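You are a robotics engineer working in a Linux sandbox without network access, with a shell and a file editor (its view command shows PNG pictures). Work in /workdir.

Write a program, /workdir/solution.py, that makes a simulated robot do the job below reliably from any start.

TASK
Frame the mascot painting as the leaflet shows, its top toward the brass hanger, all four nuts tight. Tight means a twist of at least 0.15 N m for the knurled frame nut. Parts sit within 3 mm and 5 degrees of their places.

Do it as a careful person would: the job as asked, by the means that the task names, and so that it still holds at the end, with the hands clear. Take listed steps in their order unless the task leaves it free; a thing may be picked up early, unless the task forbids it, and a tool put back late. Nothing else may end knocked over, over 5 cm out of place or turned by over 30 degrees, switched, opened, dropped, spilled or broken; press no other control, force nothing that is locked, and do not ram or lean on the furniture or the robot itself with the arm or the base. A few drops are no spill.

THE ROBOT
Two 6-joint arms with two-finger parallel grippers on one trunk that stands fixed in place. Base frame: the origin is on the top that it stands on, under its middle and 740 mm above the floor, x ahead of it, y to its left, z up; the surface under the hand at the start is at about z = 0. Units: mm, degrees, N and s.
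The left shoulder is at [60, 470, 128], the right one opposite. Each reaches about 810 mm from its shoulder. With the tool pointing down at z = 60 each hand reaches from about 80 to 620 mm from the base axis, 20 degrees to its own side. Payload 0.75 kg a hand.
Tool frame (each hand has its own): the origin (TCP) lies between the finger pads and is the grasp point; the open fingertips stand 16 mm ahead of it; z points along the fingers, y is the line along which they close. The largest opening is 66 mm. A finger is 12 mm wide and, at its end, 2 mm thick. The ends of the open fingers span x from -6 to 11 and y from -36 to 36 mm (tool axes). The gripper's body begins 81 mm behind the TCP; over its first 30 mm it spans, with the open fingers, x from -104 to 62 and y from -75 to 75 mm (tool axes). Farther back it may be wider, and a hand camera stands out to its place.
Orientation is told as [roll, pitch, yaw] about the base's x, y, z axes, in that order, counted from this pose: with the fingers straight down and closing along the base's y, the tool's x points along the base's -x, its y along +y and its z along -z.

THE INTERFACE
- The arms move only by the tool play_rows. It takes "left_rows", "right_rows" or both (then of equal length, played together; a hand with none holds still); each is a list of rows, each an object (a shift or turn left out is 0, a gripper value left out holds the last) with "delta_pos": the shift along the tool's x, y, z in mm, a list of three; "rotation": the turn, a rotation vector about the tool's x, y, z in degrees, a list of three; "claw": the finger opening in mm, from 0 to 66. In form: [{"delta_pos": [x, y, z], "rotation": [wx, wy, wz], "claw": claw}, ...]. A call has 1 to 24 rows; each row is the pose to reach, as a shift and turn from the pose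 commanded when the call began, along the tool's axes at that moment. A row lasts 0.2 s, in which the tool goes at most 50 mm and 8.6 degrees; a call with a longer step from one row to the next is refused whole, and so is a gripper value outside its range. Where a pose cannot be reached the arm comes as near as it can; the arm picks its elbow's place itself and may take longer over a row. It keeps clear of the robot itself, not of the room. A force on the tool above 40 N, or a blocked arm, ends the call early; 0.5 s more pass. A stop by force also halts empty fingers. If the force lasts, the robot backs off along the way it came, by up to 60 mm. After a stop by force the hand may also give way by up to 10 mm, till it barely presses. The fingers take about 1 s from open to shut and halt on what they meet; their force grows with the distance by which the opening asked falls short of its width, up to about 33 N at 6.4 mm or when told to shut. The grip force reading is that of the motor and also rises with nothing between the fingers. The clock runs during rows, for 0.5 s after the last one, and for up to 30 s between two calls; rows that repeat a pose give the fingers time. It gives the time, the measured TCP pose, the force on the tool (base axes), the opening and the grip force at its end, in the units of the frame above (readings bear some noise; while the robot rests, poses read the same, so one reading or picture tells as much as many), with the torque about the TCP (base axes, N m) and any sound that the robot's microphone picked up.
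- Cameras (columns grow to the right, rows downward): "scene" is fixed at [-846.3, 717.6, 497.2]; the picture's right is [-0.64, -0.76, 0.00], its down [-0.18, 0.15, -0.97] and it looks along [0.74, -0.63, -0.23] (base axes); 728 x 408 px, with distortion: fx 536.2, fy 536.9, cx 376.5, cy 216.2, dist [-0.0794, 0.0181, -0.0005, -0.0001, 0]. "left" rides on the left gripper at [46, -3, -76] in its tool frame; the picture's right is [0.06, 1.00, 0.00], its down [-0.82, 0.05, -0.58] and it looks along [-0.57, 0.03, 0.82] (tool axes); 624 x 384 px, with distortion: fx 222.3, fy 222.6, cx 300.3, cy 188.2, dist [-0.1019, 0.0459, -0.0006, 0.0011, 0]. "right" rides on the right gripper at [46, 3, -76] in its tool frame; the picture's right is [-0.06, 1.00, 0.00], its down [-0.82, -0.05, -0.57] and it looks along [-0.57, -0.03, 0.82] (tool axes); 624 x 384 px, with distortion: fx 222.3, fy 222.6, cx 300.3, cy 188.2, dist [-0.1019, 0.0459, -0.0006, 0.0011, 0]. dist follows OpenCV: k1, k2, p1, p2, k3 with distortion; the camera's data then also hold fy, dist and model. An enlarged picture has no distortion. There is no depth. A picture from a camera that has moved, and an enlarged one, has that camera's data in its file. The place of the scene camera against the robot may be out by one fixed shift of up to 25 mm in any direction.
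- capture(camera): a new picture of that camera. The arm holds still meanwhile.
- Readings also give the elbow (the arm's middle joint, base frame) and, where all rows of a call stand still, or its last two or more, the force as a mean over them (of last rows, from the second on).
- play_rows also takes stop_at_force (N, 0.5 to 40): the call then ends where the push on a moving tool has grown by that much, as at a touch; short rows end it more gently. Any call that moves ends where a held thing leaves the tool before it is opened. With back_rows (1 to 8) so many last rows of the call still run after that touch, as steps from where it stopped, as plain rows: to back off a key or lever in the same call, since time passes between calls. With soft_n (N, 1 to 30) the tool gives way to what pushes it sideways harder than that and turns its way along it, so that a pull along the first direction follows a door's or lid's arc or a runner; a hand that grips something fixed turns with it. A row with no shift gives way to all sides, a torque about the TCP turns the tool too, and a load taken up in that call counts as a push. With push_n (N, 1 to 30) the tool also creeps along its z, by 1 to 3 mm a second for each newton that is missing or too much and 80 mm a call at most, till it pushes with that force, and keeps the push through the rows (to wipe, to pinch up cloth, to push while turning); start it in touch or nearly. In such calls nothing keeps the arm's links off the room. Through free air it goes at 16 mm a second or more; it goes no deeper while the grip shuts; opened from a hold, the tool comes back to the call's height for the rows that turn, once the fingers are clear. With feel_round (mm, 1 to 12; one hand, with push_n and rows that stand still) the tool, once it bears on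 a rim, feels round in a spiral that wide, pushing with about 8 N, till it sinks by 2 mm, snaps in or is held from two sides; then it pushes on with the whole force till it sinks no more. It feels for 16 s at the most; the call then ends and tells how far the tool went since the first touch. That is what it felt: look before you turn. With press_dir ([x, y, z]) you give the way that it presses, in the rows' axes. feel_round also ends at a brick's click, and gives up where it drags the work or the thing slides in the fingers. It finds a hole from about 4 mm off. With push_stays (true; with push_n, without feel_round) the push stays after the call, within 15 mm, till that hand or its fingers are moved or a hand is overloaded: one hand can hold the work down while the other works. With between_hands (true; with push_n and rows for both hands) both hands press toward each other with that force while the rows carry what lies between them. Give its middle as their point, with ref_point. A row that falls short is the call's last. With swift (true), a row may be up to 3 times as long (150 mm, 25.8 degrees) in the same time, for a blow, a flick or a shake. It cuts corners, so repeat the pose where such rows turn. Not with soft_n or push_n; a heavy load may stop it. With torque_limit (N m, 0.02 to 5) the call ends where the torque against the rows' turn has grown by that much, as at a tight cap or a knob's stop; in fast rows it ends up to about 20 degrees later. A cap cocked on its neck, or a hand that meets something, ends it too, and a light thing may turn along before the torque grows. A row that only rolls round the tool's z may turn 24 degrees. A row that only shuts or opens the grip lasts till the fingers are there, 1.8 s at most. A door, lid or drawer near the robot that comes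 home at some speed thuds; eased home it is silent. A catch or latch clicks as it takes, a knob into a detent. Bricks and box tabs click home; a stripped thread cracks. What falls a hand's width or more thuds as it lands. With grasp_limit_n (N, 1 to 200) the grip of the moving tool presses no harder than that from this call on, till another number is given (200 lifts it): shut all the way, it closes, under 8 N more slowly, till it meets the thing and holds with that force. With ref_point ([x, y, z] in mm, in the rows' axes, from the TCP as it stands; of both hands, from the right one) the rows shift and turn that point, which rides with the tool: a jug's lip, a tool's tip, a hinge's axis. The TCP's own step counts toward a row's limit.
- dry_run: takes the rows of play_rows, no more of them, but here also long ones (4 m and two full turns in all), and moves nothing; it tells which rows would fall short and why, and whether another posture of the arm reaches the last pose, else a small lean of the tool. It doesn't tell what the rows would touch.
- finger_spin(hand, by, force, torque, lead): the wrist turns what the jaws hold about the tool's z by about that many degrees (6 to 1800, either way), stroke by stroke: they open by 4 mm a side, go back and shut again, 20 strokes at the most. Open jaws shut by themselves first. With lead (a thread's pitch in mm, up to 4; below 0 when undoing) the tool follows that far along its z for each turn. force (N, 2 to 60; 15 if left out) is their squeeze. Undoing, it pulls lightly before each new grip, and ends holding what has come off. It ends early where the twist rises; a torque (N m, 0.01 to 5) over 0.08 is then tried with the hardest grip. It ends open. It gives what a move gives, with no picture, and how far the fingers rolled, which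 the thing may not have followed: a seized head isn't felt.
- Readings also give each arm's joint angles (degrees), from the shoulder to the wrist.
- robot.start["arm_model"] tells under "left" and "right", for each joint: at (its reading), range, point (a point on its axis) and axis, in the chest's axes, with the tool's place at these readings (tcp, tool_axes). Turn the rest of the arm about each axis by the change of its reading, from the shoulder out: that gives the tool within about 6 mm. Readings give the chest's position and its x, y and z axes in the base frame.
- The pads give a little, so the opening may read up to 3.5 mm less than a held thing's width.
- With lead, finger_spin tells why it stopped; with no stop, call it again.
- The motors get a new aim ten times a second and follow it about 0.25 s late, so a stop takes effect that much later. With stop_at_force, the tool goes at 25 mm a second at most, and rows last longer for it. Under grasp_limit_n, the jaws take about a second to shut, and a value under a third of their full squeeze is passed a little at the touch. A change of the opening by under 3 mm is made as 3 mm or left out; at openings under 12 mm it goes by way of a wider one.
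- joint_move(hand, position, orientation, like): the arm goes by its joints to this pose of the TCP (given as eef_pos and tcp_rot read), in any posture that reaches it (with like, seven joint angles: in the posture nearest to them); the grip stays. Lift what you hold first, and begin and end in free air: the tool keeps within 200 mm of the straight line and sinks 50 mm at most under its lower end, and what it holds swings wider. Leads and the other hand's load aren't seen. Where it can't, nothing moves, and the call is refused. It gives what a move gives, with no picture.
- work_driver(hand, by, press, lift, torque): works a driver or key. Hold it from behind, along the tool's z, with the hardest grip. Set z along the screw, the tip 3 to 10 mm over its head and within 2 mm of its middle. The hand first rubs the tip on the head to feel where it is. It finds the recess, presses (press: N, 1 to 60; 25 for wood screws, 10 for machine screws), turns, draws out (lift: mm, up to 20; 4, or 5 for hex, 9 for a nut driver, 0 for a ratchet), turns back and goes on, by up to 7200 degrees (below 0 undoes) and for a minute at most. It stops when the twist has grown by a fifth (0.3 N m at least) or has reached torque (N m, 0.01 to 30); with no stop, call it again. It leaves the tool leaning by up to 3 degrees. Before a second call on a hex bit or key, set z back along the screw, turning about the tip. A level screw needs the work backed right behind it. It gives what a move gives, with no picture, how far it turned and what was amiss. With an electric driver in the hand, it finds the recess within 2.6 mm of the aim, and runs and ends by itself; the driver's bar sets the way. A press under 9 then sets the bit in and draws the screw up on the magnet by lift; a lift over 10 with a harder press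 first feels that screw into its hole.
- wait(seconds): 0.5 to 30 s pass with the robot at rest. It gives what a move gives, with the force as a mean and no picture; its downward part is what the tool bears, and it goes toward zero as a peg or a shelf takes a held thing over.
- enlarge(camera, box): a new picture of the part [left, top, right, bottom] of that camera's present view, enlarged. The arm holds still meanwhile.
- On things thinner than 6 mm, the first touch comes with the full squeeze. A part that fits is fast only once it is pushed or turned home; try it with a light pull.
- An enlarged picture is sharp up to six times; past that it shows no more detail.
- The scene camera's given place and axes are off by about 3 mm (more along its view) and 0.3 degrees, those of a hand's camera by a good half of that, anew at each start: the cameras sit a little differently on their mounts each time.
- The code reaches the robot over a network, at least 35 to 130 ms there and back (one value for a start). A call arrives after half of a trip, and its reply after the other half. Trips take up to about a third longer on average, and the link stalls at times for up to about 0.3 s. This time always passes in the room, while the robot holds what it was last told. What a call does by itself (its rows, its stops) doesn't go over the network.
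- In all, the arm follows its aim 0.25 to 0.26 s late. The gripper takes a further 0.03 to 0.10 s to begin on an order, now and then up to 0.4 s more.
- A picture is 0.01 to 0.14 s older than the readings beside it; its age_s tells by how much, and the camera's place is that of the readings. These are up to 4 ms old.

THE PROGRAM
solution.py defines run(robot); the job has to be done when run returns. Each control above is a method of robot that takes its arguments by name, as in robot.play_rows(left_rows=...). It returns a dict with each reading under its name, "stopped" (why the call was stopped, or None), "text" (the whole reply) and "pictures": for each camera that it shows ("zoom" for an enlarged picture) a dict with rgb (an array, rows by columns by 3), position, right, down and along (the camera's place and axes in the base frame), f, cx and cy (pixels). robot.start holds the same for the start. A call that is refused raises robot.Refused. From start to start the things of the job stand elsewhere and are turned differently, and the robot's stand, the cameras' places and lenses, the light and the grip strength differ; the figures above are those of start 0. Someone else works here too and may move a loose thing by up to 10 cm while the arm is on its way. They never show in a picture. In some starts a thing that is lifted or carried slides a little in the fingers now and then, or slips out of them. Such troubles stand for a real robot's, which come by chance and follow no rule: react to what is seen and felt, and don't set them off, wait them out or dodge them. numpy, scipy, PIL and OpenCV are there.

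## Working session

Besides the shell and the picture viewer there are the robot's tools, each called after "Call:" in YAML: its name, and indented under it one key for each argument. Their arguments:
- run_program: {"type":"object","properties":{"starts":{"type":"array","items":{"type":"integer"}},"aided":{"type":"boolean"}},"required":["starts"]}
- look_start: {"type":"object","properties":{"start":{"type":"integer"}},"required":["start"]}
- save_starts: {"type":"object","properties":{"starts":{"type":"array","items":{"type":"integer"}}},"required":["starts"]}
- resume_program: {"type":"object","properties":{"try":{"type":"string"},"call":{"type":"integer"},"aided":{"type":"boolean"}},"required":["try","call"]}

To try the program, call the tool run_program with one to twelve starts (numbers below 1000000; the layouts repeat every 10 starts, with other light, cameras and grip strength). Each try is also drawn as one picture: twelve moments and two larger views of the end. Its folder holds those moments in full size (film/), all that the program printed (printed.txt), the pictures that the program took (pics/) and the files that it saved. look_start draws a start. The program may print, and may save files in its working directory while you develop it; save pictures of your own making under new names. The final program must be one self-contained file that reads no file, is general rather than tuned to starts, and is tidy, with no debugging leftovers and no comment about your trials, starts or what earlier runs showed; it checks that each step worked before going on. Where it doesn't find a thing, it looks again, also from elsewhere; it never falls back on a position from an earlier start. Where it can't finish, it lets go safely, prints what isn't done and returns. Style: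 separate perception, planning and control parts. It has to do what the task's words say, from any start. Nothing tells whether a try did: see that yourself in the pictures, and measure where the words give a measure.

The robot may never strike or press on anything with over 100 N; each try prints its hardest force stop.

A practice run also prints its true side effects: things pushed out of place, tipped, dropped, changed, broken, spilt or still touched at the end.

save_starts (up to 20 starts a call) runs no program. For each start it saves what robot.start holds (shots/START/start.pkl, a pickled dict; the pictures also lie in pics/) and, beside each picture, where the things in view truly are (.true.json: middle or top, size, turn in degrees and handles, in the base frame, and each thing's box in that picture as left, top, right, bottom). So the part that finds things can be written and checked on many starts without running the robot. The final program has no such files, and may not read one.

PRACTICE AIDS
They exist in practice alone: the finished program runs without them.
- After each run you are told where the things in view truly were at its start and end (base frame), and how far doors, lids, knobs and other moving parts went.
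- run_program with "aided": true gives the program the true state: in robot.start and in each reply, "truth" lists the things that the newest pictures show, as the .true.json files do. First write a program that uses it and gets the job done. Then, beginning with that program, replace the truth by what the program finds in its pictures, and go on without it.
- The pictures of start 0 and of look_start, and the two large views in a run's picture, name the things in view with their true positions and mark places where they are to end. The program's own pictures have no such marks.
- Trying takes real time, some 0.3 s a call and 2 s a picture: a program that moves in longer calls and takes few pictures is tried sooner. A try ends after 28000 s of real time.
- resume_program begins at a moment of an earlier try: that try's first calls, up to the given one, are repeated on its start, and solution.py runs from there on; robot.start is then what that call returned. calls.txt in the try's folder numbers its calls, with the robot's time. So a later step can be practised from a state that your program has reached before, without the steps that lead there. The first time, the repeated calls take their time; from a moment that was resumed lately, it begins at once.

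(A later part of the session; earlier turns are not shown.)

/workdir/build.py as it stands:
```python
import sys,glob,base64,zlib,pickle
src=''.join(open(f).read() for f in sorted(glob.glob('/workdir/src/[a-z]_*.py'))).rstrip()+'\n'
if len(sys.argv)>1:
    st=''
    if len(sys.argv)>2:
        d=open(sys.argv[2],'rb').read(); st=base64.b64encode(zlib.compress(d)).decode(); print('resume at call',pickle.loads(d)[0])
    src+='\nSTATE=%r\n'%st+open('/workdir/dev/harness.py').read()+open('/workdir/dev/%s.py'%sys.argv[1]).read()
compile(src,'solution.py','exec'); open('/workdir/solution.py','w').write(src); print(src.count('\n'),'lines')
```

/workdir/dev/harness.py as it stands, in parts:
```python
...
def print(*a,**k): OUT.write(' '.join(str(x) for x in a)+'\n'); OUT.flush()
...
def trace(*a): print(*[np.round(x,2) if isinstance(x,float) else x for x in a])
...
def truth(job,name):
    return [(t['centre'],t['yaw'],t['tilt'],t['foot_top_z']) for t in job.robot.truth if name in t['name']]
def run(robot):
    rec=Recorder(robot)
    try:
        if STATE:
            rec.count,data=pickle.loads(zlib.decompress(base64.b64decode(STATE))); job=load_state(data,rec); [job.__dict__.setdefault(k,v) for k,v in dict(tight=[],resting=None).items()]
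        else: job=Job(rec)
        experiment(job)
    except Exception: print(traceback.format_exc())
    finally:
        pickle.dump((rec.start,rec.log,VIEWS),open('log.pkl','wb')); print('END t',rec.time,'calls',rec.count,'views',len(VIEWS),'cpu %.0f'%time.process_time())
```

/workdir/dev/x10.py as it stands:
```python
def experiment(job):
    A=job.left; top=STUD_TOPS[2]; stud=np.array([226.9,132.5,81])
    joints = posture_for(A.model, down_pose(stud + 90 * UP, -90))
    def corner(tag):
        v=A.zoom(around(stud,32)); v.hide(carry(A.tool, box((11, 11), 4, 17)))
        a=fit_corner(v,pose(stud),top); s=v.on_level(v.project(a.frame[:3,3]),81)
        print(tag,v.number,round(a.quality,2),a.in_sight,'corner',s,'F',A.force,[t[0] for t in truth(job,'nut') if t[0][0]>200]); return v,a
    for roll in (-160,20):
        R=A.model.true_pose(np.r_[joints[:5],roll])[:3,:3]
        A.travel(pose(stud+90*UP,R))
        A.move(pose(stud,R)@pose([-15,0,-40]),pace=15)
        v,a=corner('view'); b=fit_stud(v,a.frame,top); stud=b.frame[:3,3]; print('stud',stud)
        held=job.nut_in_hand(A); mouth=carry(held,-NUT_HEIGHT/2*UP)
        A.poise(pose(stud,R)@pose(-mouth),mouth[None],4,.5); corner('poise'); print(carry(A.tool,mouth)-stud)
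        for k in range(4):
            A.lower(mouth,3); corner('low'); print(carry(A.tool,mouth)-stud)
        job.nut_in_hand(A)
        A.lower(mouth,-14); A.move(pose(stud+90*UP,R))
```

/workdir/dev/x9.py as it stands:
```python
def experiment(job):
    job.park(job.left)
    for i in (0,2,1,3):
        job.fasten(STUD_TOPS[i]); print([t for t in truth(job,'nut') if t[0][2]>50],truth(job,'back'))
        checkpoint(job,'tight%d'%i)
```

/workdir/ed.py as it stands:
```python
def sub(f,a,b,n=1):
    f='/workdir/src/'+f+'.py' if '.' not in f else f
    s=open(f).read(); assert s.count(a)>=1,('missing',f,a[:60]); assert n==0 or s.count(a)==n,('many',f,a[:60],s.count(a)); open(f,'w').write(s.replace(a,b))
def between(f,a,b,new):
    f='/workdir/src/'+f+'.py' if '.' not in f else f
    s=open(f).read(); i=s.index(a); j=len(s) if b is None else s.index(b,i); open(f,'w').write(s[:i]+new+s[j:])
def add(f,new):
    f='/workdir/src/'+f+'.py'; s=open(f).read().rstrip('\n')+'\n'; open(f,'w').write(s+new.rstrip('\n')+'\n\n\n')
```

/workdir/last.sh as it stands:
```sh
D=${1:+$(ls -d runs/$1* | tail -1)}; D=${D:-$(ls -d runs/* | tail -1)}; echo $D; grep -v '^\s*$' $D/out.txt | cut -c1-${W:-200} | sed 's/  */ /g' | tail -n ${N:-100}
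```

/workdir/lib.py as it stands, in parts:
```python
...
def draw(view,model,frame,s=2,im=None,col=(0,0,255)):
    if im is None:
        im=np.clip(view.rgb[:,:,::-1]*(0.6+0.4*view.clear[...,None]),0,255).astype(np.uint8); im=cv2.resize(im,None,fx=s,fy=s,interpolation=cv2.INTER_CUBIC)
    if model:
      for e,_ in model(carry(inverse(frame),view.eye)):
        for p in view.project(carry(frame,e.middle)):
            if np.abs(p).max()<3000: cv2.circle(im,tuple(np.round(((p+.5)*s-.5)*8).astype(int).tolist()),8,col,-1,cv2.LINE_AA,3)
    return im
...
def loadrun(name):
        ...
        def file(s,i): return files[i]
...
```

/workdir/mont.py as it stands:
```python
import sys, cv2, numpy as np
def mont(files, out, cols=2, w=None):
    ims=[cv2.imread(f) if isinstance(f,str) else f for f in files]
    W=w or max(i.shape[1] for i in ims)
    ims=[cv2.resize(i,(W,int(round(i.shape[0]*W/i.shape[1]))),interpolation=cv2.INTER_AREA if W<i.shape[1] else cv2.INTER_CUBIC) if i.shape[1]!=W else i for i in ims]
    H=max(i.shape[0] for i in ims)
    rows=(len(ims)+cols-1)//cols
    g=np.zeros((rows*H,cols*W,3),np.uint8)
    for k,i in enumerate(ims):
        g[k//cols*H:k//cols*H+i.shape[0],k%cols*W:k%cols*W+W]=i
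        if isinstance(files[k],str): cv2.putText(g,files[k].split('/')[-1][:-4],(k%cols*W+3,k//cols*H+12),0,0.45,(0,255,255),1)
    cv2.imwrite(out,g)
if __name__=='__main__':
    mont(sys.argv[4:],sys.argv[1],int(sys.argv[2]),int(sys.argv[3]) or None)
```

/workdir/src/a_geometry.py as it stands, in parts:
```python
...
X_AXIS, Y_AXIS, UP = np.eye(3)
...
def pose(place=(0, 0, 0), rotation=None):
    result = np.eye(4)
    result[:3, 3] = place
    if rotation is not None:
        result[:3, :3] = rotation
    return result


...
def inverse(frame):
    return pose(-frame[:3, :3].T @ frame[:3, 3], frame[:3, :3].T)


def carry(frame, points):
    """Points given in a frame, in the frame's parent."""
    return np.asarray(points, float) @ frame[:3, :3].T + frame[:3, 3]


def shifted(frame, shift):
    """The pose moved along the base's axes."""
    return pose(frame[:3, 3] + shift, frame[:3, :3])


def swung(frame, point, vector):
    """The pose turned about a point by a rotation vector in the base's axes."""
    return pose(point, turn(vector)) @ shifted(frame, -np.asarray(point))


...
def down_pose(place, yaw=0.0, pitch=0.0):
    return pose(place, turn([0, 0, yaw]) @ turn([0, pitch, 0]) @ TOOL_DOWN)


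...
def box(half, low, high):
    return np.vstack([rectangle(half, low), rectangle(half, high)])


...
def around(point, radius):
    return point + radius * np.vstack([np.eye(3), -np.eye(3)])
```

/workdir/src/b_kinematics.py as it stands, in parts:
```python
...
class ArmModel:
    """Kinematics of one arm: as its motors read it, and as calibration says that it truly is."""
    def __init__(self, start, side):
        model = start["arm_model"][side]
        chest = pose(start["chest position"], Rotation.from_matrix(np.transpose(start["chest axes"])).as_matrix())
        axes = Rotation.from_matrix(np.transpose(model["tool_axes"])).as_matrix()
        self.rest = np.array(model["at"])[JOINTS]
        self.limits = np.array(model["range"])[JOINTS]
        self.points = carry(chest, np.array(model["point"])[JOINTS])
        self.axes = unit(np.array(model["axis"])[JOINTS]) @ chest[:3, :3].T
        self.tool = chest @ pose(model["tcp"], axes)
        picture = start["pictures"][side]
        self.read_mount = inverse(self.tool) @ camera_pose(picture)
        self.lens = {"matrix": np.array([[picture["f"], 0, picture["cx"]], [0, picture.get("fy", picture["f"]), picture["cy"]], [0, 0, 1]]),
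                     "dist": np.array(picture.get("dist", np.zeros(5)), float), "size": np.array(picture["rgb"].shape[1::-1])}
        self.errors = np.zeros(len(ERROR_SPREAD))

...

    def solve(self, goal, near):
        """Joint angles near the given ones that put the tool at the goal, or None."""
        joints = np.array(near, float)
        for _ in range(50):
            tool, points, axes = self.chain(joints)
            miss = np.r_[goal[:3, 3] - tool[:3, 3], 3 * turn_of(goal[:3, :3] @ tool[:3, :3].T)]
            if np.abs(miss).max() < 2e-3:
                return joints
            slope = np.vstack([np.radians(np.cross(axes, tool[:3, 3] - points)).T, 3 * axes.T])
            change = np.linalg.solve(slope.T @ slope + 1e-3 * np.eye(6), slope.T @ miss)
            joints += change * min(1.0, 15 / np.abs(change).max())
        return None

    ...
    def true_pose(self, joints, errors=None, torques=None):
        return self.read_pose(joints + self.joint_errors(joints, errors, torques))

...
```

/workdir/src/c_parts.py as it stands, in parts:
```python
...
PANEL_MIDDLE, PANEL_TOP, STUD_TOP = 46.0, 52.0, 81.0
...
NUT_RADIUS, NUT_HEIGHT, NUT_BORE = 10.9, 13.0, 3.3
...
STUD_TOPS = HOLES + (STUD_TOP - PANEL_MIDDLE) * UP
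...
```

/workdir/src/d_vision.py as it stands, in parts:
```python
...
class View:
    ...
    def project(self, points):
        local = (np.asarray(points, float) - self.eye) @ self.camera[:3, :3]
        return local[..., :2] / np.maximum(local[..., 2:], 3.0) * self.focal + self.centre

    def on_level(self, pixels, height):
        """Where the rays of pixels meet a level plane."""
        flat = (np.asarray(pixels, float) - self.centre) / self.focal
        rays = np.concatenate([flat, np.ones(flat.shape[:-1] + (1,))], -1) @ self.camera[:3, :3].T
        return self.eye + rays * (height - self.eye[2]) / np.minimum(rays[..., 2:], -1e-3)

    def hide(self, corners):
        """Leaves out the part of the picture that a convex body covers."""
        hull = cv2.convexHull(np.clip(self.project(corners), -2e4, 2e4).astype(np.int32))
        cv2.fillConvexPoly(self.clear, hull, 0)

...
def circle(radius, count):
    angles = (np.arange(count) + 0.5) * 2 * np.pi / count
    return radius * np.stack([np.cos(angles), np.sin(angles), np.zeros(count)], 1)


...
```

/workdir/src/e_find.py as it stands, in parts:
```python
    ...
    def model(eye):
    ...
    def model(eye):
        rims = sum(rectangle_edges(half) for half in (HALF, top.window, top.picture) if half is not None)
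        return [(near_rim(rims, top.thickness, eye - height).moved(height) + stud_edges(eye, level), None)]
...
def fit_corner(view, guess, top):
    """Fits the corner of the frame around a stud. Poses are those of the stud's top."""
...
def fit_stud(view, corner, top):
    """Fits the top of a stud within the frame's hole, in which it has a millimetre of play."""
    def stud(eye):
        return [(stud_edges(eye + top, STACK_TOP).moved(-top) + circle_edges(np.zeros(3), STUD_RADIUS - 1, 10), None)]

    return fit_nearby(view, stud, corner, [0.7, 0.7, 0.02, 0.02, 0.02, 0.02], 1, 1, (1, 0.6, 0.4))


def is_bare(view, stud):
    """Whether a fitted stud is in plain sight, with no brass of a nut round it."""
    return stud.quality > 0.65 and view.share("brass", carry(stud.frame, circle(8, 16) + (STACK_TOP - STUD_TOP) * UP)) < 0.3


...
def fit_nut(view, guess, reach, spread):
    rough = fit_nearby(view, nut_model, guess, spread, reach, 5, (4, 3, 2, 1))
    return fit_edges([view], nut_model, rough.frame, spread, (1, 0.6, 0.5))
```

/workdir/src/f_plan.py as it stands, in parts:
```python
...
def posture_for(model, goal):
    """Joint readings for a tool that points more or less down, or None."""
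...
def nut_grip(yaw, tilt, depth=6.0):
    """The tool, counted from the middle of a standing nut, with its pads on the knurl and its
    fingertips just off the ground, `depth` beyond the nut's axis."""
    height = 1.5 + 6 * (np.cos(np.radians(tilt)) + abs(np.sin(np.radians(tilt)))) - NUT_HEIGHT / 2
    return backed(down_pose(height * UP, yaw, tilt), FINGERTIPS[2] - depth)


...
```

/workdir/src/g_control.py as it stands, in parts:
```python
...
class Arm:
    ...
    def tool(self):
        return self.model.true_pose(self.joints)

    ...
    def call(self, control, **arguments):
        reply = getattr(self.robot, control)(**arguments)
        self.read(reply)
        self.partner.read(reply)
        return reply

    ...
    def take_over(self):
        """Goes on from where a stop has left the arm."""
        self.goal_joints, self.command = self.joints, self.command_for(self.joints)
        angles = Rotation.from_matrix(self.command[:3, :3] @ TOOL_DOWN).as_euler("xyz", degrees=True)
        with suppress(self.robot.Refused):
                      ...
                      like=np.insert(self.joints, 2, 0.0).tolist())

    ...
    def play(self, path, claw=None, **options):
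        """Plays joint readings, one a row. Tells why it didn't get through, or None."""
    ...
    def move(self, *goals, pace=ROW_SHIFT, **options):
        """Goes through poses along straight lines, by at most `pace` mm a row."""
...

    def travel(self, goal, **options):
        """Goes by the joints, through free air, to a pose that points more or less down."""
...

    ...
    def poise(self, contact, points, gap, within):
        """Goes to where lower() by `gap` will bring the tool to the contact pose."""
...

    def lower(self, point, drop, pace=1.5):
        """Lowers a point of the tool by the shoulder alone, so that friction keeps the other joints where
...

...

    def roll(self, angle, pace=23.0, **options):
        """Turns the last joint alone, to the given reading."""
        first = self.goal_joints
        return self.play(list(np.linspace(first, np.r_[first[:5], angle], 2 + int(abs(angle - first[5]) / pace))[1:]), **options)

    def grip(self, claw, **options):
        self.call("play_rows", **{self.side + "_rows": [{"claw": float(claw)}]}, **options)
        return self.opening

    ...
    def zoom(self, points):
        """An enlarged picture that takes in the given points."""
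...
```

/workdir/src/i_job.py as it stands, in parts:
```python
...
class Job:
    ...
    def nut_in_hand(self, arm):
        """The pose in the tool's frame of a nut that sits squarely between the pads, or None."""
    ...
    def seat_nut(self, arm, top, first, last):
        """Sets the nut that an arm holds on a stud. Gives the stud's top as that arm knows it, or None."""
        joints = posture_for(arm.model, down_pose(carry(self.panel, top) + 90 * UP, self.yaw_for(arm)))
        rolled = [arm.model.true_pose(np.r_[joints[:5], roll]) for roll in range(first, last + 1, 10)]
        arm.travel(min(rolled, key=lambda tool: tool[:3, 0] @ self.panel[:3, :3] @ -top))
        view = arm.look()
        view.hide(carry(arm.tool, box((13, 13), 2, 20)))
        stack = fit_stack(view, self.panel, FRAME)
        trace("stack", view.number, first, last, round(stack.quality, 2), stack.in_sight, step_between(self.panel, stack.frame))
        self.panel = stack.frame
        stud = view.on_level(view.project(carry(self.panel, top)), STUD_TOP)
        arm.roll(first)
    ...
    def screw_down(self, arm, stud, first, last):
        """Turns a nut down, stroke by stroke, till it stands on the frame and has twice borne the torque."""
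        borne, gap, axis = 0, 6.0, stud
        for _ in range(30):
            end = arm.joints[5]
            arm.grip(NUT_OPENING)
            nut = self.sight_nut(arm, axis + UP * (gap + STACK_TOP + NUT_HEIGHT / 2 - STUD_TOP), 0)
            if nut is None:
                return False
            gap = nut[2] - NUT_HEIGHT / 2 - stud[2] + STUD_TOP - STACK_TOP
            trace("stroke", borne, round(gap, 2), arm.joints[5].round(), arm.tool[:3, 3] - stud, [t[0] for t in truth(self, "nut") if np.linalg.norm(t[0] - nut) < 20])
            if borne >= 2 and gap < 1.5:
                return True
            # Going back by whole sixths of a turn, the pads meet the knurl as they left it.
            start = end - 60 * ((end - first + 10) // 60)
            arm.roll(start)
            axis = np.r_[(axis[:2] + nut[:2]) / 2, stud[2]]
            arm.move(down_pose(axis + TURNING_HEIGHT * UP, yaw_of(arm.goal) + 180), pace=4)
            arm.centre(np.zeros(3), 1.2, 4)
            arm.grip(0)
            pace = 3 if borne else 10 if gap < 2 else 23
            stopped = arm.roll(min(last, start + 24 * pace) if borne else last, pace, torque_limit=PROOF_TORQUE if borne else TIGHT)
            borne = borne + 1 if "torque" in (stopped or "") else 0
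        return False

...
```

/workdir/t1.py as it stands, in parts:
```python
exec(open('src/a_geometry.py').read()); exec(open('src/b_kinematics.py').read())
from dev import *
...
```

Call:
resume_program:
  try: "026_start4"
  call: 388
  aided: true

```text
start 4: the program ran to its end; ended at 623 s after 4 calls; force stops 0; side effects: none; picture: runs/028_start4/film.png
truly, at the start (base frame, mm): mascot painting middle [177.0, 211.0, 86.0], turned -9.0 degrees; cream window mount middle [193.0, 306.0, 86.0], turned -9.0 degrees; clear acrylic pane middle [185.0, 258.0, 86.0], turned -9.0 degrees; red picture frame middle [215.0, -186.0, 6.0], turned -70.0 degrees; knurled frame nut middle [56.0, -112.0, 7.0], turned -102.0 degrees; knurled frame nut middle [76.0, -179.0, 7.0], turned -96.0 degrees; knurled frame nut middle [-2.0, -222.0, 7.0], turned -123.0 degrees; knurled frame nut middle [133.0, -340.0, 7.0], turned -87.0 degrees; leaflet middle [452.0, 186.0, 133.0], turned -76.0 degrees; frame back panel middle [174.0, 50.0, 61.0], turned -90.0 degrees; slotted sheet stand middle [185.0, 257.0, 13.0], turned -99.0 degrees
truly, at the end (base frame, mm):
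```

```bash
cd /workdir && sh last.sh; python3 -c "
from lib import *
st,log,V=loadrun('028'); mont([V.file(i) for i in (2,6,7,10,14,15)],'m.png',3,420)"
```

```text
runs/028_start4
view 0 0.89 56 corner [227.38 132.46 81. ] F [-0.8 0.9 -0.5] []
stud [226.57 132.76 79.62]
in hand 1 0.0 [-1.07 1.51 10.34] [ 0. 0. -1.]
Traceback (most recent call last):
 File "solution.py", line 1799, in run
 experiment(job)
 ~~~~~~~~~~^^^^^
 File "solution.py", line 1815, in experiment
 held=job.nut_in_hand(A); mouth=carry(held,-NUT_HEIGHT/2*UP)
 ~~~~~^^^^^^^^^^^^^^^^^^^^^^^
 File "solution.py", line 76, in carry
 return np.asarray(points, float) @ frame[:3, :3].T + frame[:3, 3]
 ~~~~~^^^^^^^^
TypeError: 'NoneType' object is not subscriptable
END t 622.0 calls 392 views 2 cpu 1Traceback (most recent call last):
  File "<string>", line 3, in <module>
    st,log,V=loadrun('028'); mont([V.file(i) for i in (2,6,7,10,14,15)],'m.png',3,420)
                                   ~~~~~~^^^
  File "/workdir/lib.py", line 26, in file
    def file(s,i): return files[i]
                          ~~~~~^^^
IndexError: list index out of range
```

View /workdir/m.png

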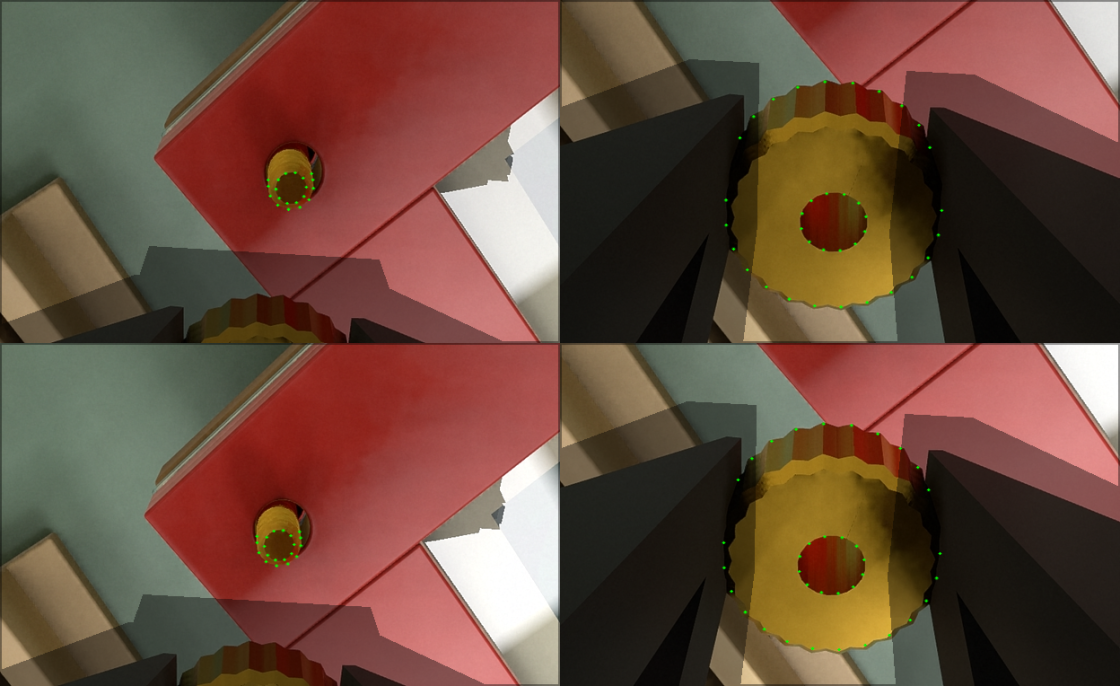

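```bash
cd /workdir && cat > t7.py <<'EOF'
from lib import *
ims=[]
for run,i in (('028',1),('026',8),('026',32),('026',29)):
    st,log,V=loadrun(run); v=V[i]; print(V.meta[i]['opening'])
    f=fit_nut(v,v.tool@inverse(nut_grip(0,0))@pose([0,0,30*(i==29)]),0,[3,3,3,1,1,.01]); ims.append(draw(v,nut_model,f.frame,1,col=(0,255,0))); print(f.quality,f.in_sight,(inverse(v.tool)@f.frame)[:3,3])
mont(ims,'m.png',2,560)
EOF
python3 t7.py
```

```text
0.0
0.0 0 [-0.  0. 11.]
20.4
1.0 24 [-0.71  0.61 11.66]
19.2
0.875 24 [-1.74  0.66 14.21]
29.6
0.0 4 [  0.   0. -19.]
```

View /workdir/m.png

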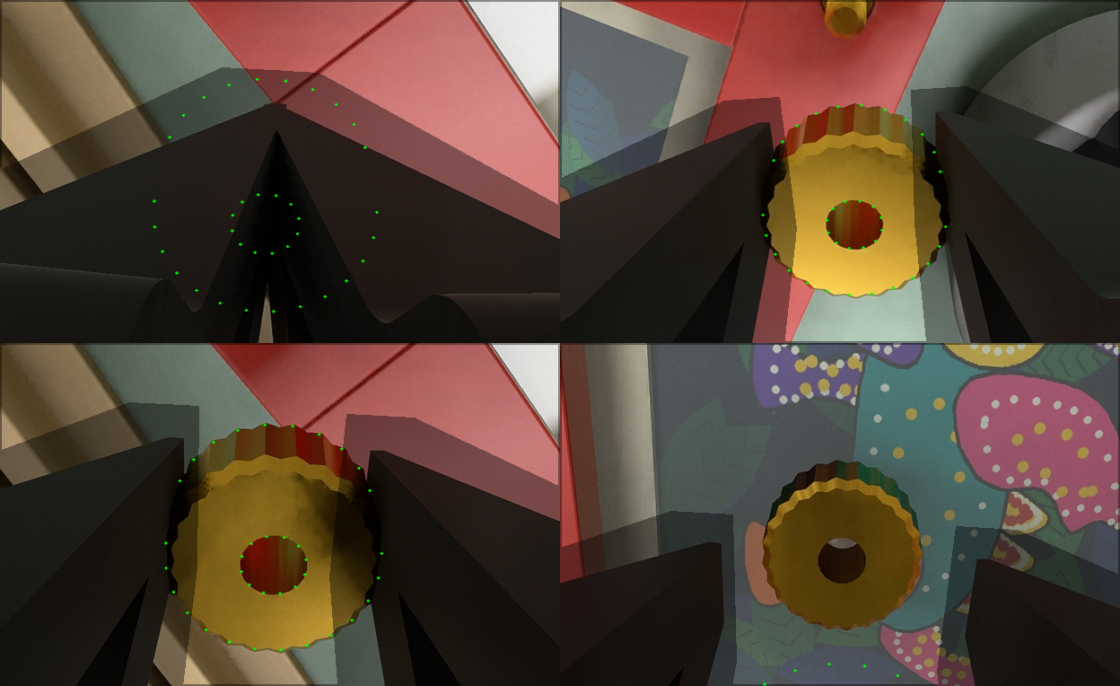

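```bash
cd /workdir && python3 -c "
from lib import *
st,log,V=loadrun('028')
print(st['left_grip_width'],st['time_s'],st['left_eef_pos'])
for n,k,r in log: print(n,r.get('time_s'),r.get('left_grip_width'),r.get('stopped'),[l for l in r['text'].split('\n') if 'sound' in l or 'hear' in l])
st,log,V=loadrun('027'); print(st['left_grip_width'],st['time_s'],st['left_eef_pos'])
"; ls runs/028_start4 runs/028_start4/film | head -40; tail -5 runs/028_start4/calls.txt | cut -c1-200
```

```text
0.0 614.9 [138.1, 39.0, 152.4]
play_rows 620.1 0.0 None []
play_rows 622.0 0.0 None []
enlarge None None None []
enlarge None None None []
0.0 614.9 [138.1, 39.0, 152.4]
runs/028_start4:
calls.txt
film
film.png
log.pkl
out.txt
pics
printed.txt
solution.py

runs/028_start4/film:
00_613s.png
01_613s.png
02_613s.png
03_613s.png
04_613s.png
05_613s.png
06_623s.png
07_623s.png
08_623s.png
09_623s.png
10_623s.png
11_623s.png
388 614.9 s play_rows
389 620.1 s play_rows
390 622.0 s play_rows
391 622.1 s enlarge
392 622.6 s enlarge
```

View /workdir/runs/028_start4/film.png

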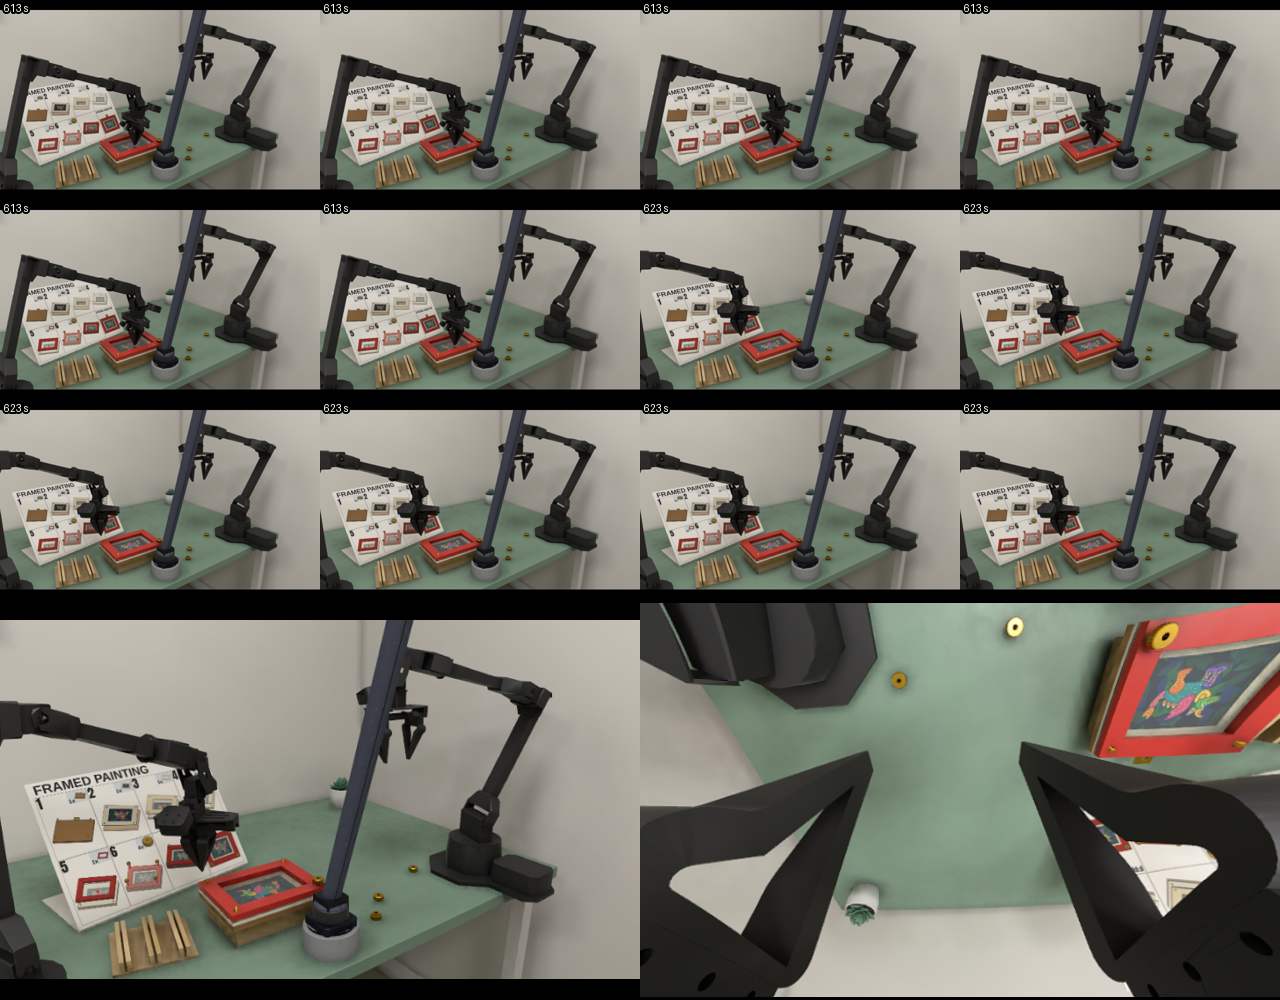

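```bash
cd /workdir && sed -i 's/    A=job.left; top=STUD_TOPS\[2\]; stud=np.array(\[226.9,132.5,81\])/    A=job.left; top=STUD_TOPS[2]; job.park(A); job.get_nut(A); checkpoint(job,"held"); stud=carry(job.panel,top)/' dev/x10.py && python3 build.py x10 runs/021_start4/ck_framed.pkl
```

```text
resume at call 241
1820 lines
```

Call:
resume_program:
  try: "021_start4"
  call: 241
  aided: true

```text
start 4: the program ran to its end; ended at 492 s after 77 calls; force stops 0; side effects: pf nut2 is still touched; picture: runs/029_start4/film.png
truly, at the start (base frame, mm): mascot painting middle [177.0, 211.0, 86.0], turned -9.0 degrees; cream window mount middle [193.0, 306.0, 86.0], turned -9.0 degrees; clear acrylic pane middle [185.0, 258.0, 86.0], turned -9.0 degrees; red picture frame middle [215.0, -186.0, 6.0], turned -70.0 degrees; knurled frame nut middle [56.0, -112.0, 7.0], turned -102.0 degrees; knurled frame nut middle [76.0, -179.0, 7.0], turned -96.0 degrees; knurled frame nut middle [-2.0, -222.0, 7.0], turned -123.0 degrees; knurled frame nut middle [133.0, -340.0, 7.0], turned -87.0 degrees; leaflet middle [452.0, 186.0, 133.0], turned -76.0 degrees; frame back panel middle [174.0, 50.0, 61.0], turned -90.0 degrees; slotted sheet stand middle [185.0, 257.0, 13.0], turned -99.0 degrees
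truly, at the end (base frame, mm): mascot painting middle [161.0, 50.0, 54.0], turned -91.0 degrees; cream window mount middle [161.0, 49.0, 56.0], turned -91.0 degrees; clear acrylic pane middle [161.0, 49.0, 59.0], turned -91.0 degrees; red picture frame middle [161.0, 49.0, 67.0], turned -91.0 degrees; knurled frame nut middle [56.0, -112.0, 7.0], turned -102.0 degrees; knurled frame nut middle [76.0, -179.0, 7.0], turned -96.0 degrees; knurled frame nut middle [228.0, 136.0, 159.0], turned 24.0 degrees; knurled frame nut middle [133.0, -340.0, 7.0], turned -87.0 degrees; frame back panel middle [175.0, 49.0, 61.0], turned -90.0 degrees; slotted sheet stand middle [185.0, 262.0, 13.0], turned -99.0 degrees; leaflet middle [452.0, 186.0, 133.0], turned -76.0 degrees
```

```bash
cd /workdir && sh last.sh
```

```text
runs/029_start4
nut 3 0.86 36 [0.36 1.32 2.17]
nut 4 0.94 36 [-1.96 0.44 0.08]
nut 5 0.97 36 [-0.16 0.29 -0.27]
at nut r t403 p [ -8.2 -217. 19. ] dp [-0.4 0.9 -0.5] dq [ 0.13 0.14 -0.04 -0.19 -0.28 0.01] F [ 0. 0.9 -1.6] M [0.08 0.06 0.03] w 30.0
nut 6 0.92 36 [1.8 0.68 1.43]
nut 7 0.92 36 [-0.12 -0.42 -0.19]
at nut l t434 p [146.4 38.8 80.6] dp [1. 0. 1.5] dq [-0.09 -0.19 -0.01 -0.1 0.01 0.11] F [ 0.1 1.1 -0.8] M [-0.05 -0.09 -0.05] w 29.6
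CHECKPOINT held call 276 t 436.6 views 8
view 8 0.93 55 corner [226.08 133.2 81. ] F [-1.5 3.1 -1.5] [[215.0, 144.0, 109.0]]
stud [226.03 133.77 79.35]
in hand 9 0.91 [-1.77 0.69 12.79] [ 0.01 -0. -1. ]
poise 10 0.93 14 corner [226.21 133.6 81. ] F [ 1.1 -2.6 -1.2] [[228.0, 134.0, 90.0]]
[ 0.21 -0.83 3.87]
low 11 1.0 13 corner [226.34 137.85 81. ] F [-0.5 -2.1 0.5] [[227.0, 135.0, 87.0]]
[-0.5 -0.04 1.19]
low 12 1.0 13 corner [228.41 129.59 81. ] F [ 0.1 -0.3 -0.3] [[227.0, 135.0, 85.0]]
[-0.91 -0.18 -0.79]
low 13 1.0 14 corner [228.5 132.82 81. ] F [-1.7 2. -1.7] [[227.0, 135.0, 85.0]]
[-0.91 -0.18 -0.79]
low 14 1.0 14 corner [228.6 132.75 81. ] F [-1.5 1.1 7.4] [[227.0, 135.0, 85.0]]
[-0.82 -0.13 -0.9 ]
in hand 15 1.0 [-1.79 0.68 12.69] [ 0.01 -0. -1. ]
view 16 0.83 53 corner [229.31 132.64 81. ] F [-0.2 0.2 -0.8] [[237.0, 127.0, 105.0]]
stud [228.61 133.3 80.85]
in hand 17 0.91 [-1.97 0.68 13.28] [-0.01 0. -1. ]
poise 18 1.0 13 corner [224.41 132.69 81. ] F [ 2.5 -4.1 -0.4] [[227.0, 136.0, 91.0]]
[ 0.24 -0.71 3.47]
low 19 1.0 13 corner [232.39 132.08 81. ] F [ 1.3 -1.2 -0.2] [[227.0, 137.0, 91.0]]
[0.18 0.49 2.95]
low 20 1.0 12 corner [229.11 132.34 81. ] F [ 1.3 -0.9 0.8] [[227.0, 137.0, 88.0]]
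[0.63 1.28 0.01]
low 21 1.0 12 corner [229.19 132.4 81. ] F [0.4 0.9 4.2] [[227.0, 137.0, 88.0]]
[ 0.44 0.82 -0.36]
low 22 0.86 14 corner [232.87 132.31 81. ] F [-0.9 2.8 4.3] [[227.0, 137.0, 88.0]]
[ 0.23 0.51 -0.25]
in hand 23 0.91 [-1.89 0.68 13.15] [-0.01 -0. -1. ]
END t 491.9 calls 318 views 24 cpu 6
```

```bash
cd /workdir && cat > dev/x10.py <<'EOF'
def experiment(job):
    A=job.left; top=STUD_TOPS[2]; stud=carry(job.panel,top)
    joints = posture_for(A.model, down_pose(stud + 90 * UP, -90))
    R=A.model.true_pose(np.r_[joints[:5],-150])[:3,:3]
    A.travel(pose(stud+90*UP,R))
    def tr(): A.zoom(around(stud,32)); return [(t[0],t[2]) for t in truth(job,'nut') if t[0][0]>200]
    for k,off in enumerate(([0,0],[2.5,0],[-3,0],[0,3],[0,-3])):
        A.move(pose(stud,R)@pose([-15,0,-40]),pace=15)
        v=A.zoom(around(stud,32)); v.hide(carry(A.tool, box((11, 11), 4, 17)))
        b=fit_stud(v,fit_corner(v,pose(stud),top).frame,top); stud=v.on_level(v.project(b.frame[:3,3]),81); print('stud',stud,off)
        held=job.nut_in_hand(A); mouth=carry(held,-NUT_HEIGHT/2*UP)
        A.poise(pose(stud,R)@pose(-mouth+np.r_[off,0]),mouth[None],4,.7)
        A.lower(mouth,7); print(' low',carry(A.tool,mouth)-stud,tr()); t=A.robot.time
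        r=A.call('play_rows',left_rows=[{}]*2,push_n=5,feel_round=4)
        print(' ',round(A.robot.time-t,1),r['stopped'],[l for l in r['text'].split('\n') if 'fe' in l or 'touch' in l][:2]); print(' felt',carry(A.tool,mouth)-stud,A.force,tr())
        A.take_over(); print(' over',carry(A.tool,mouth)-stud,A.force)
        A.lower(mouth,-14)
EOF
python3 build.py x10 runs/029_start4/ck_held.pkl
```

```text
resume at call 276
1819 lines
```

Call:
resume_program:
  try: "029_start4"
  call: 276
  aided: true

```text
start 4: the program ran to its end; ended at 578 s after 63 calls; force stops 0; side effects: pf nut2 is still touched; picture: runs/030_start4/film.png
truly, at the start (base frame, mm): mascot painting middle [177.0, 211.0, 86.0], turned -9.0 degrees; cream window mount middle [193.0, 306.0, 86.0], turned -9.0 degrees; clear acrylic pane middle [185.0, 258.0, 86.0], turned -9.0 degrees; red picture frame middle [215.0, -186.0, 6.0], turned -70.0 degrees; knurled frame nut middle [56.0, -112.0, 7.0], turned -102.0 degrees; knurled frame nut middle [76.0, -179.0, 7.0], turned -96.0 degrees; knurled frame nut middle [-2.0, -222.0, 7.0], turned -123.0 degrees; knurled frame nut middle [133.0, -340.0, 7.0], turned -87.0 degrees; leaflet middle [452.0, 186.0, 133.0], turned -76.0 degrees; frame back panel middle [174.0, 50.0, 61.0], turned -90.0 degrees; slotted sheet stand middle [185.0, 257.0, 13.0], turned -99.0 degrees
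truly, at the end (base frame, mm): mascot painting middle [155.0, 45.0, 54.0], turned -89.0 degrees; cream window mount middle [156.0, 45.0, 56.0], turned -89.0 degrees; clear acrylic pane middle [156.0, 44.0, 59.0], turned -89.0 degrees; red picture frame middle [156.0, 45.0, 67.0], turned -89.0 degrees; knurled frame nut middle [56.0, -112.0, 7.0], turned -102.0 degrees; knurled frame nut middle [76.0, -179.0, 7.0], turned -96.0 degrees; knurled frame nut middle [221.0, 130.0, 99.0], turned -146.0 degrees; knurled frame nut middle [133.0, -340.0, 7.0], turned -87.0 degrees; frame back panel middle [169.0, 45.0, 61.0], turned -89.0 degrees; slotted sheet stand middle [185.0, 262.0, 13.0], turned -99.0 degrees; leaflet middle [452.0, 186.0, 133.0], turned -76.0 degrees
```

```bash
cd /workdir && W=330 sh last.sh
```

```text
runs/030_start4
stud [226.52 133.32 81. ] [0, 0]
in hand 1 1.0 [-2.05 0.73 13.67] [-0.01 -0.01 -1. ]
 low [-1.31 -0.14 -3.31] [([227.0, 135.0, 85.0], 0)]
 17.7 None ['the left tool went since the first touch: [-4.4, 4.7, -1.6]']
 felt [-5.57 4.42 -5.23] [ 4. -0.8 7.2] [([223.0, 140.0, 85.0], 0)]
 over [-5.45 4.37 -5.2 ] [-0.8 -1.1 -2. ]
stud [225.41 132.84 81. ] [2.5, 0]
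in hand 5 0.92 [-2.94 1.1 12.9 ] [-0. 0. -1.]
 low [ 2.24 -1.65 -0.49] [([230.0, 133.0, 87.0], 1)]
 11.8 None ['the left tool went since the first touch: [-9.6, -1.1, -2.8]']
 felt [-6.57 -4.34 -3.26] [ 3. -9.5 4.8] [([221.0, 131.0, 85.0], 0)]
 over [-6.75 -4.29 -3.13] [-0.4 0.5 -3.3]
stud [220.88 129.56 81. ] [-3, 0]
in hand 9 1.0 [-2.8 0.68 13.15] [ 0. 0. -1.]
 low [-2.4 2.32 -0.93] [([221.0, 133.0, 88.0], 1)]
 17.9 None ['the left tool went since the first touch: [-8.8, 3.4, -1.4]']
 felt [-10.1 3.08 -4.98] [ 7.7 -4.7 5. ] [([213.0, 135.0, 85.0], 0)]
 over [-10. 3.11 -4.88] [ 0.7 -1. -0.2]
stud [217.49 127.96 81. ] [0, 3]
in hand 13 0.92 [-3.22 1.09 12.64] [ 0. 0.01 -1. ]
 low [-1.26 -2.23 -0.2 ] [([219.0, 127.0, 87.0], 2)]
 8.6 None ['the left tool went since the first touch: [9.6, 1.6, 0.0]']
 felt [ 8.06 -0.69 -0.14] [-3.2 5.2 2. ] [([228.0, 129.0, 88.0], 2)]
 over [ 8.38 -0.83 -0.02] [ 2.6 -2.6 -2.1]
stud [221.21 128.67 81. ] [0, -3]
in hand 17 1.0 [-3.12 0.72 13.19] [-0. 0.01 -1. ]
 low [ 0.89 3.61 -0.48] [([224.0, 134.0, 88.0], 2)]
 17.6 None ['the left tool went since the first touch: [-4.2, -1.1, -3.3]']
 felt [-2.45 -0.19 -4.38] [ 5.9 -4.3 6.9] [([220.0, 131.0, 85.0], 0)]
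 over [-2.33 -0.15 -4.26] [ 0. -1.7 -2. ]
END t 578.4 calls 339 views 20 cpu 2
```

```bash
cd /workdir && cat > e1.py <<'EOF'
from ed import *
between('i_job','''        for attempt in range(4):
            arm.move(pose(stud, rolled''','    def screw_down','''        upright = pose(rotation=rolled[0][:3, :3])
        for _ in range(3):
            arm.move(shifted(upright, stud) @ pose([-15, 0, -40]), pace=15)
            view = arm.zoom(around(stud, 28))
            view.hide(carry(arm.tool, box((13, 13), 2, 20)))
            corner = fit_corner(view, pose(stud, self.panel[:3, :3]), top)
            fit, held = fit_stud(view, corner.frame, top), self.nut_in_hand(arm)
            trace("stud", view.number, round(corner.quality, 2), round(fit.quality, 2), fit.frame[:3, 3] - stud)
            if held is None or not is_bare(view, fit):
                return None
            stud = view.on_level(view.project(fit.frame[:3, 3]), STUD_TOP)
            if self.feel_for_stud(arm, shifted(upright, stud), carry(held, -NUT_HEIGHT / 2 * UP)):
                axis = carry(arm.goal, held[:3, 3])
                arm.move(*(swung(arm.goal, axis, -angle * UP) for angle in range(6, min(last - first, 200), 6)))
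                return stud
        return None

    def feel_for_stud(self, arm, stud, mouth):
        """Touches the stud's top with the nut's rim, then dabs about till the nut sinks deeper than that."""
        rim = None
        for offset in np.vstack([4.5 * Y_AXIS, np.zeros((2, 3)), circle(1.5, 6)[[0, 2, 4, 1, 3, 5]]]):
            arm.poise(stud @ pose(offset - mouth), mouth[None], 3.5, 1.0 if rim is None else 0.6)
            arm.lower(mouth, 7.5 if rim is None else 9.5)
            height = carry(arm.tool, mouth)[2]
            trace("dab", offset, carry(inverse(stud) @ arm.tool, mouth), arm.force)
            if rim is None:
                rim = height
                stud = shifted(stud, np.clip(rim - stud[2, 3], -2, 2) * UP)
            elif height < rim - 1.4:
                return True
            rim = max(rim, height)
            arm.lower(mouth, -11, pace=3)
        return False

''')
EOF
python3 e1.py; python3 -c "
from lib import *
st,log,V=loadrun('021_start4'); m=ArmModel(st,'left'); print(m.limits.T)"; sed -i 's/(0,2,1,3)/(2,1,3,0)/' dev/x9.py; python3 build.py x9 runs/021_start4/ck_framed.pkl
```

```text
[[-175. -104.    2. -175. -105. -175.]
 [ 175.   70.  178.  175.  126.  175.]]
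resume at call 241
1814 lines
```

Call:
resume_program:
  try: "021_start4"
  call: 241
  aided: true

```text
start 4: the program ran to its end; ended at 489 s after 72 calls; force stops 0; side effects: pf nut0 is still touched; picture: runs/031_start4/film.png
truly, at the start (base frame, mm): mascot painting middle [177.0, 211.0, 86.0], turned -9.0 degrees; cream window mount middle [193.0, 306.0, 86.0], turned -9.0 degrees; clear acrylic pane middle [185.0, 258.0, 86.0], turned -9.0 degrees; red picture frame middle [215.0, -186.0, 6.0], turned -70.0 degrees; knurled frame nut middle [56.0, -112.0, 7.0], turned -102.0 degrees; knurled frame nut middle [76.0, -179.0, 7.0], turned -96.0 degrees; knurled frame nut middle [-2.0, -222.0, 7.0], turned -123.0 degrees; knurled frame nut middle [133.0, -340.0, 7.0], turned -87.0 degrees; leaflet middle [452.0, 186.0, 133.0], turned -76.0 degrees; frame back panel middle [174.0, 50.0, 61.0], turned -90.0 degrees; slotted sheet stand middle [185.0, 257.0, 13.0], turned -99.0 degrees
truly, at the end (base frame, mm): mascot painting middle [159.0, 49.0, 54.0], turned -90.0 degrees; cream window mount middle [160.0, 48.0, 56.0], turned -90.0 degrees; clear acrylic pane middle [160.0, 48.0, 59.0], turned -90.0 degrees; red picture frame middle [160.0, 49.0, 67.0], turned -90.0 degrees; knurled frame nut middle [227.0, 135.0, 85.0], turned -156.0 degrees; knurled frame nut middle [76.0, -179.0, 7.0], turned -96.0 degrees; knurled frame nut middle [-2.0, -222.0, 7.0], turned -123.0 degrees; knurled frame nut middle [133.0, -340.0, 7.0], turned -87.0 degrees; frame back panel middle [174.0, 49.0, 61.0], turned -90.0 degrees; slotted sheet stand middle [185.0, 262.0, 13.0], turned -99.0 degrees; leaflet middle [452.0, 186.0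, 133.0], turned -76.0 degrees
```

```bash
cd /workdir && N=400 W=130 sh last.sh | grep -v '^nut\|^stroke 0\|^at nut' | head -70
```

```text
runs/031_start4
CHECKPOINT nut0 call 279 t 439.6 views 9
stack 9 -160 160 0.78 58 [ 2.39 1.64 2.64 0.24 -0.2 0.12]
in hand 11 0.87 [-2.45 0.63 12.17] [ 0.01 -0. -1. ]
stud 10 0.73 0.9 [-1.89 -0.35 -0.34]
dab [0. 4.5 0. ] [0.23 5.08 0.27] [-1.5 2.7 2.4]
dab [0. 0. 0.] [0.69 1.33 0.43] [-2.5 2. 2.3]
dab [0. 0. 0.] [ 0.78 -0.31 0.3 ] [ 1.1 -1.6 5.5]
dab [1.3 0.75 0. ] [2.75 0.82 0.83] [-2.4 2. 4.1]
dab [-1.3 0.75 0. ] [-1.44 0.58 2.92] [-1. 2.9 -1.1]
Traceback (most recent call last):
 File "solution.py", line 1806, in run
 experiment(job)
 ~~~~~~~~~~^^^^^
 File "solution.py", line 1813, in experiment
 job.fasten(STUD_TOPS[i]); print([t for t in truth(job,'nut') if t[0][2]>50],truth(job,'back'))
 ~~~~~~~~~~^^^^^^^^^^^^^^
 File "solution.py", line 1734, in fasten
 stud = self.seat_nut(arm, top, *rolls)
 File "solution.py", line 1675, in seat_nut
 arm.move(*(swung(arm.goal, axis, -angle * UP) for angle in range(6, min(last - first, 200), 6)))
 ~~~~~~~~^^^^^^^^^^^^^^^^^^^^^^^^^^^^^^^^^^^^^^^^^^^^^^^^^^^^^^^^^^^^^^^^^^^^^^^^^^^^^^^^^^^^^^^^
 File "solution.py", line 1181, in move
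 raise Failure(f"the {self.side} arm can't reach {np.round(goals[-1][:3, 3])}")
<run_path>.Failure: the left arm can't reach [223. 137. 93.]
END t 489.1 calls 313 views 12 cpu 3
```

```bash
cd /workdir && python3 -c "
from lib import *
st,log,V=loadrun('021_start4')
for s in ('left','right'): m=ArmModel(st,s); print(m.axes[5]@m.tool[:3,2])"
cat > e1.py <<'EOF'
from ed import *
sub('b_kinematics','''        picture = start["pictures"][side]
''','''        self.clockwise = np.sign(self.axes[5] @ self.tool[:3, 2])
        picture = start["pictures"][side]
''')
sub('b_kinematics','''    def solve(self''','''    def rolled(self, joints, roll):
        """The joints with the last one at an angle that is counted the way a nut is tightened."""
        return np.r_[joints[:5], self.clockwise * roll]

    def solve(self''')
sub('f_plan','model.true_pose(np.r_[joints[:5], roll])','model.true_pose(model.rolled(joints, roll))')
between('g_control','    def roll(self','    def grip(','''    def roll(self, angle, pace=23.0, **options):
        """Turns the last joint alone, to the given angle."""
        first, last = self.goal_joints, self.model.rolled(self.goal_joints, angle)
        return self.play(list(np.linspace(first, last, 2 + int(abs(last[5] - first[5]) / pace))[1:]), **options)

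''')
sub('i_job','arm.model.true_pose(np.r_[joints[:5], roll])','arm.model.true_pose(arm.model.rolled(joints, roll))')
sub('i_job','end = arm.joints[5]','end = arm.model.clockwise * arm.joints[5]')
sub('dev/harness.py',"        else: job=Job(rec)","        else: job=Job(rec)\n        for a in (job.left,job.right): a.model.clockwise=np.sign(a.model.axes[5] @ a.model.tool[:3, 2])")
EOF
python3 e1.py; python3 build.py x9 runs/021_start4/ck_framed.pkl
```

```text
-0.9999996623074701
0.9999996759592252
resume at call 241
1820 lines
```

Call:
resume_program:
  try: "021_start4"
  call: 241
  aided: true

```text
start 4: the program ran to its end; ended at 804 s after 256 calls; force stops 0; side effects: none; picture: runs/032_start4/film.png
truly, at the start (base frame, mm): mascot painting middle [177.0, 211.0, 86.0], turned -9.0 degrees; cream window mount middle [193.0, 306.0, 86.0], turned -9.0 degrees; clear acrylic pane middle [185.0, 258.0, 86.0], turned -9.0 degrees; red picture frame middle [215.0, -186.0, 6.0], turned -70.0 degrees; knurled frame nut middle [56.0, -112.0, 7.0], turned -102.0 degrees; knurled frame nut middle [76.0, -179.0, 7.0], turned -96.0 degrees; knurled frame nut middle [-2.0, -222.0, 7.0], turned -123.0 degrees; knurled frame nut middle [133.0, -340.0, 7.0], turned -87.0 degrees; leaflet middle [452.0, 186.0, 133.0], turned -76.0 degrees; frame back panel middle [174.0, 50.0, 61.0], turned -90.0 degrees; slotted sheet stand middle [185.0, 257.0, 13.0], turned -99.0 degrees
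truly, at the end (base frame, mm): mascot painting middle [161.0, 54.0, 54.0], turned -90.0 degrees; cream window mount middle [161.0, 54.0, 56.0], turned -90.0 degrees; clear acrylic pane middle [160.0, 53.0, 59.0], turned -90.0 degrees; red picture frame middle [160.0, 53.0, 66.0], turned -90.0 degrees; knurled frame nut middle [227.0, 140.0, 79.0], turned 153.0 degrees; knurled frame nut middle [76.0, -179.0, 7.0], turned -96.0 degrees; knurled frame nut middle [175.0, 34.0, 67.0], turned -22.0 degrees; knurled frame nut middle [133.0, -340.0, 7.0], turned -87.0 degrees; frame back panel middle [175.0, 54.0, 61.0], turned -90.0 degrees; slotted sheet stand middle [185.0, 262.0, 13.0], turned -99.0 degrees; leaflet middle [452.0, 186.0, 133.0], turned -76.0 degrees
```

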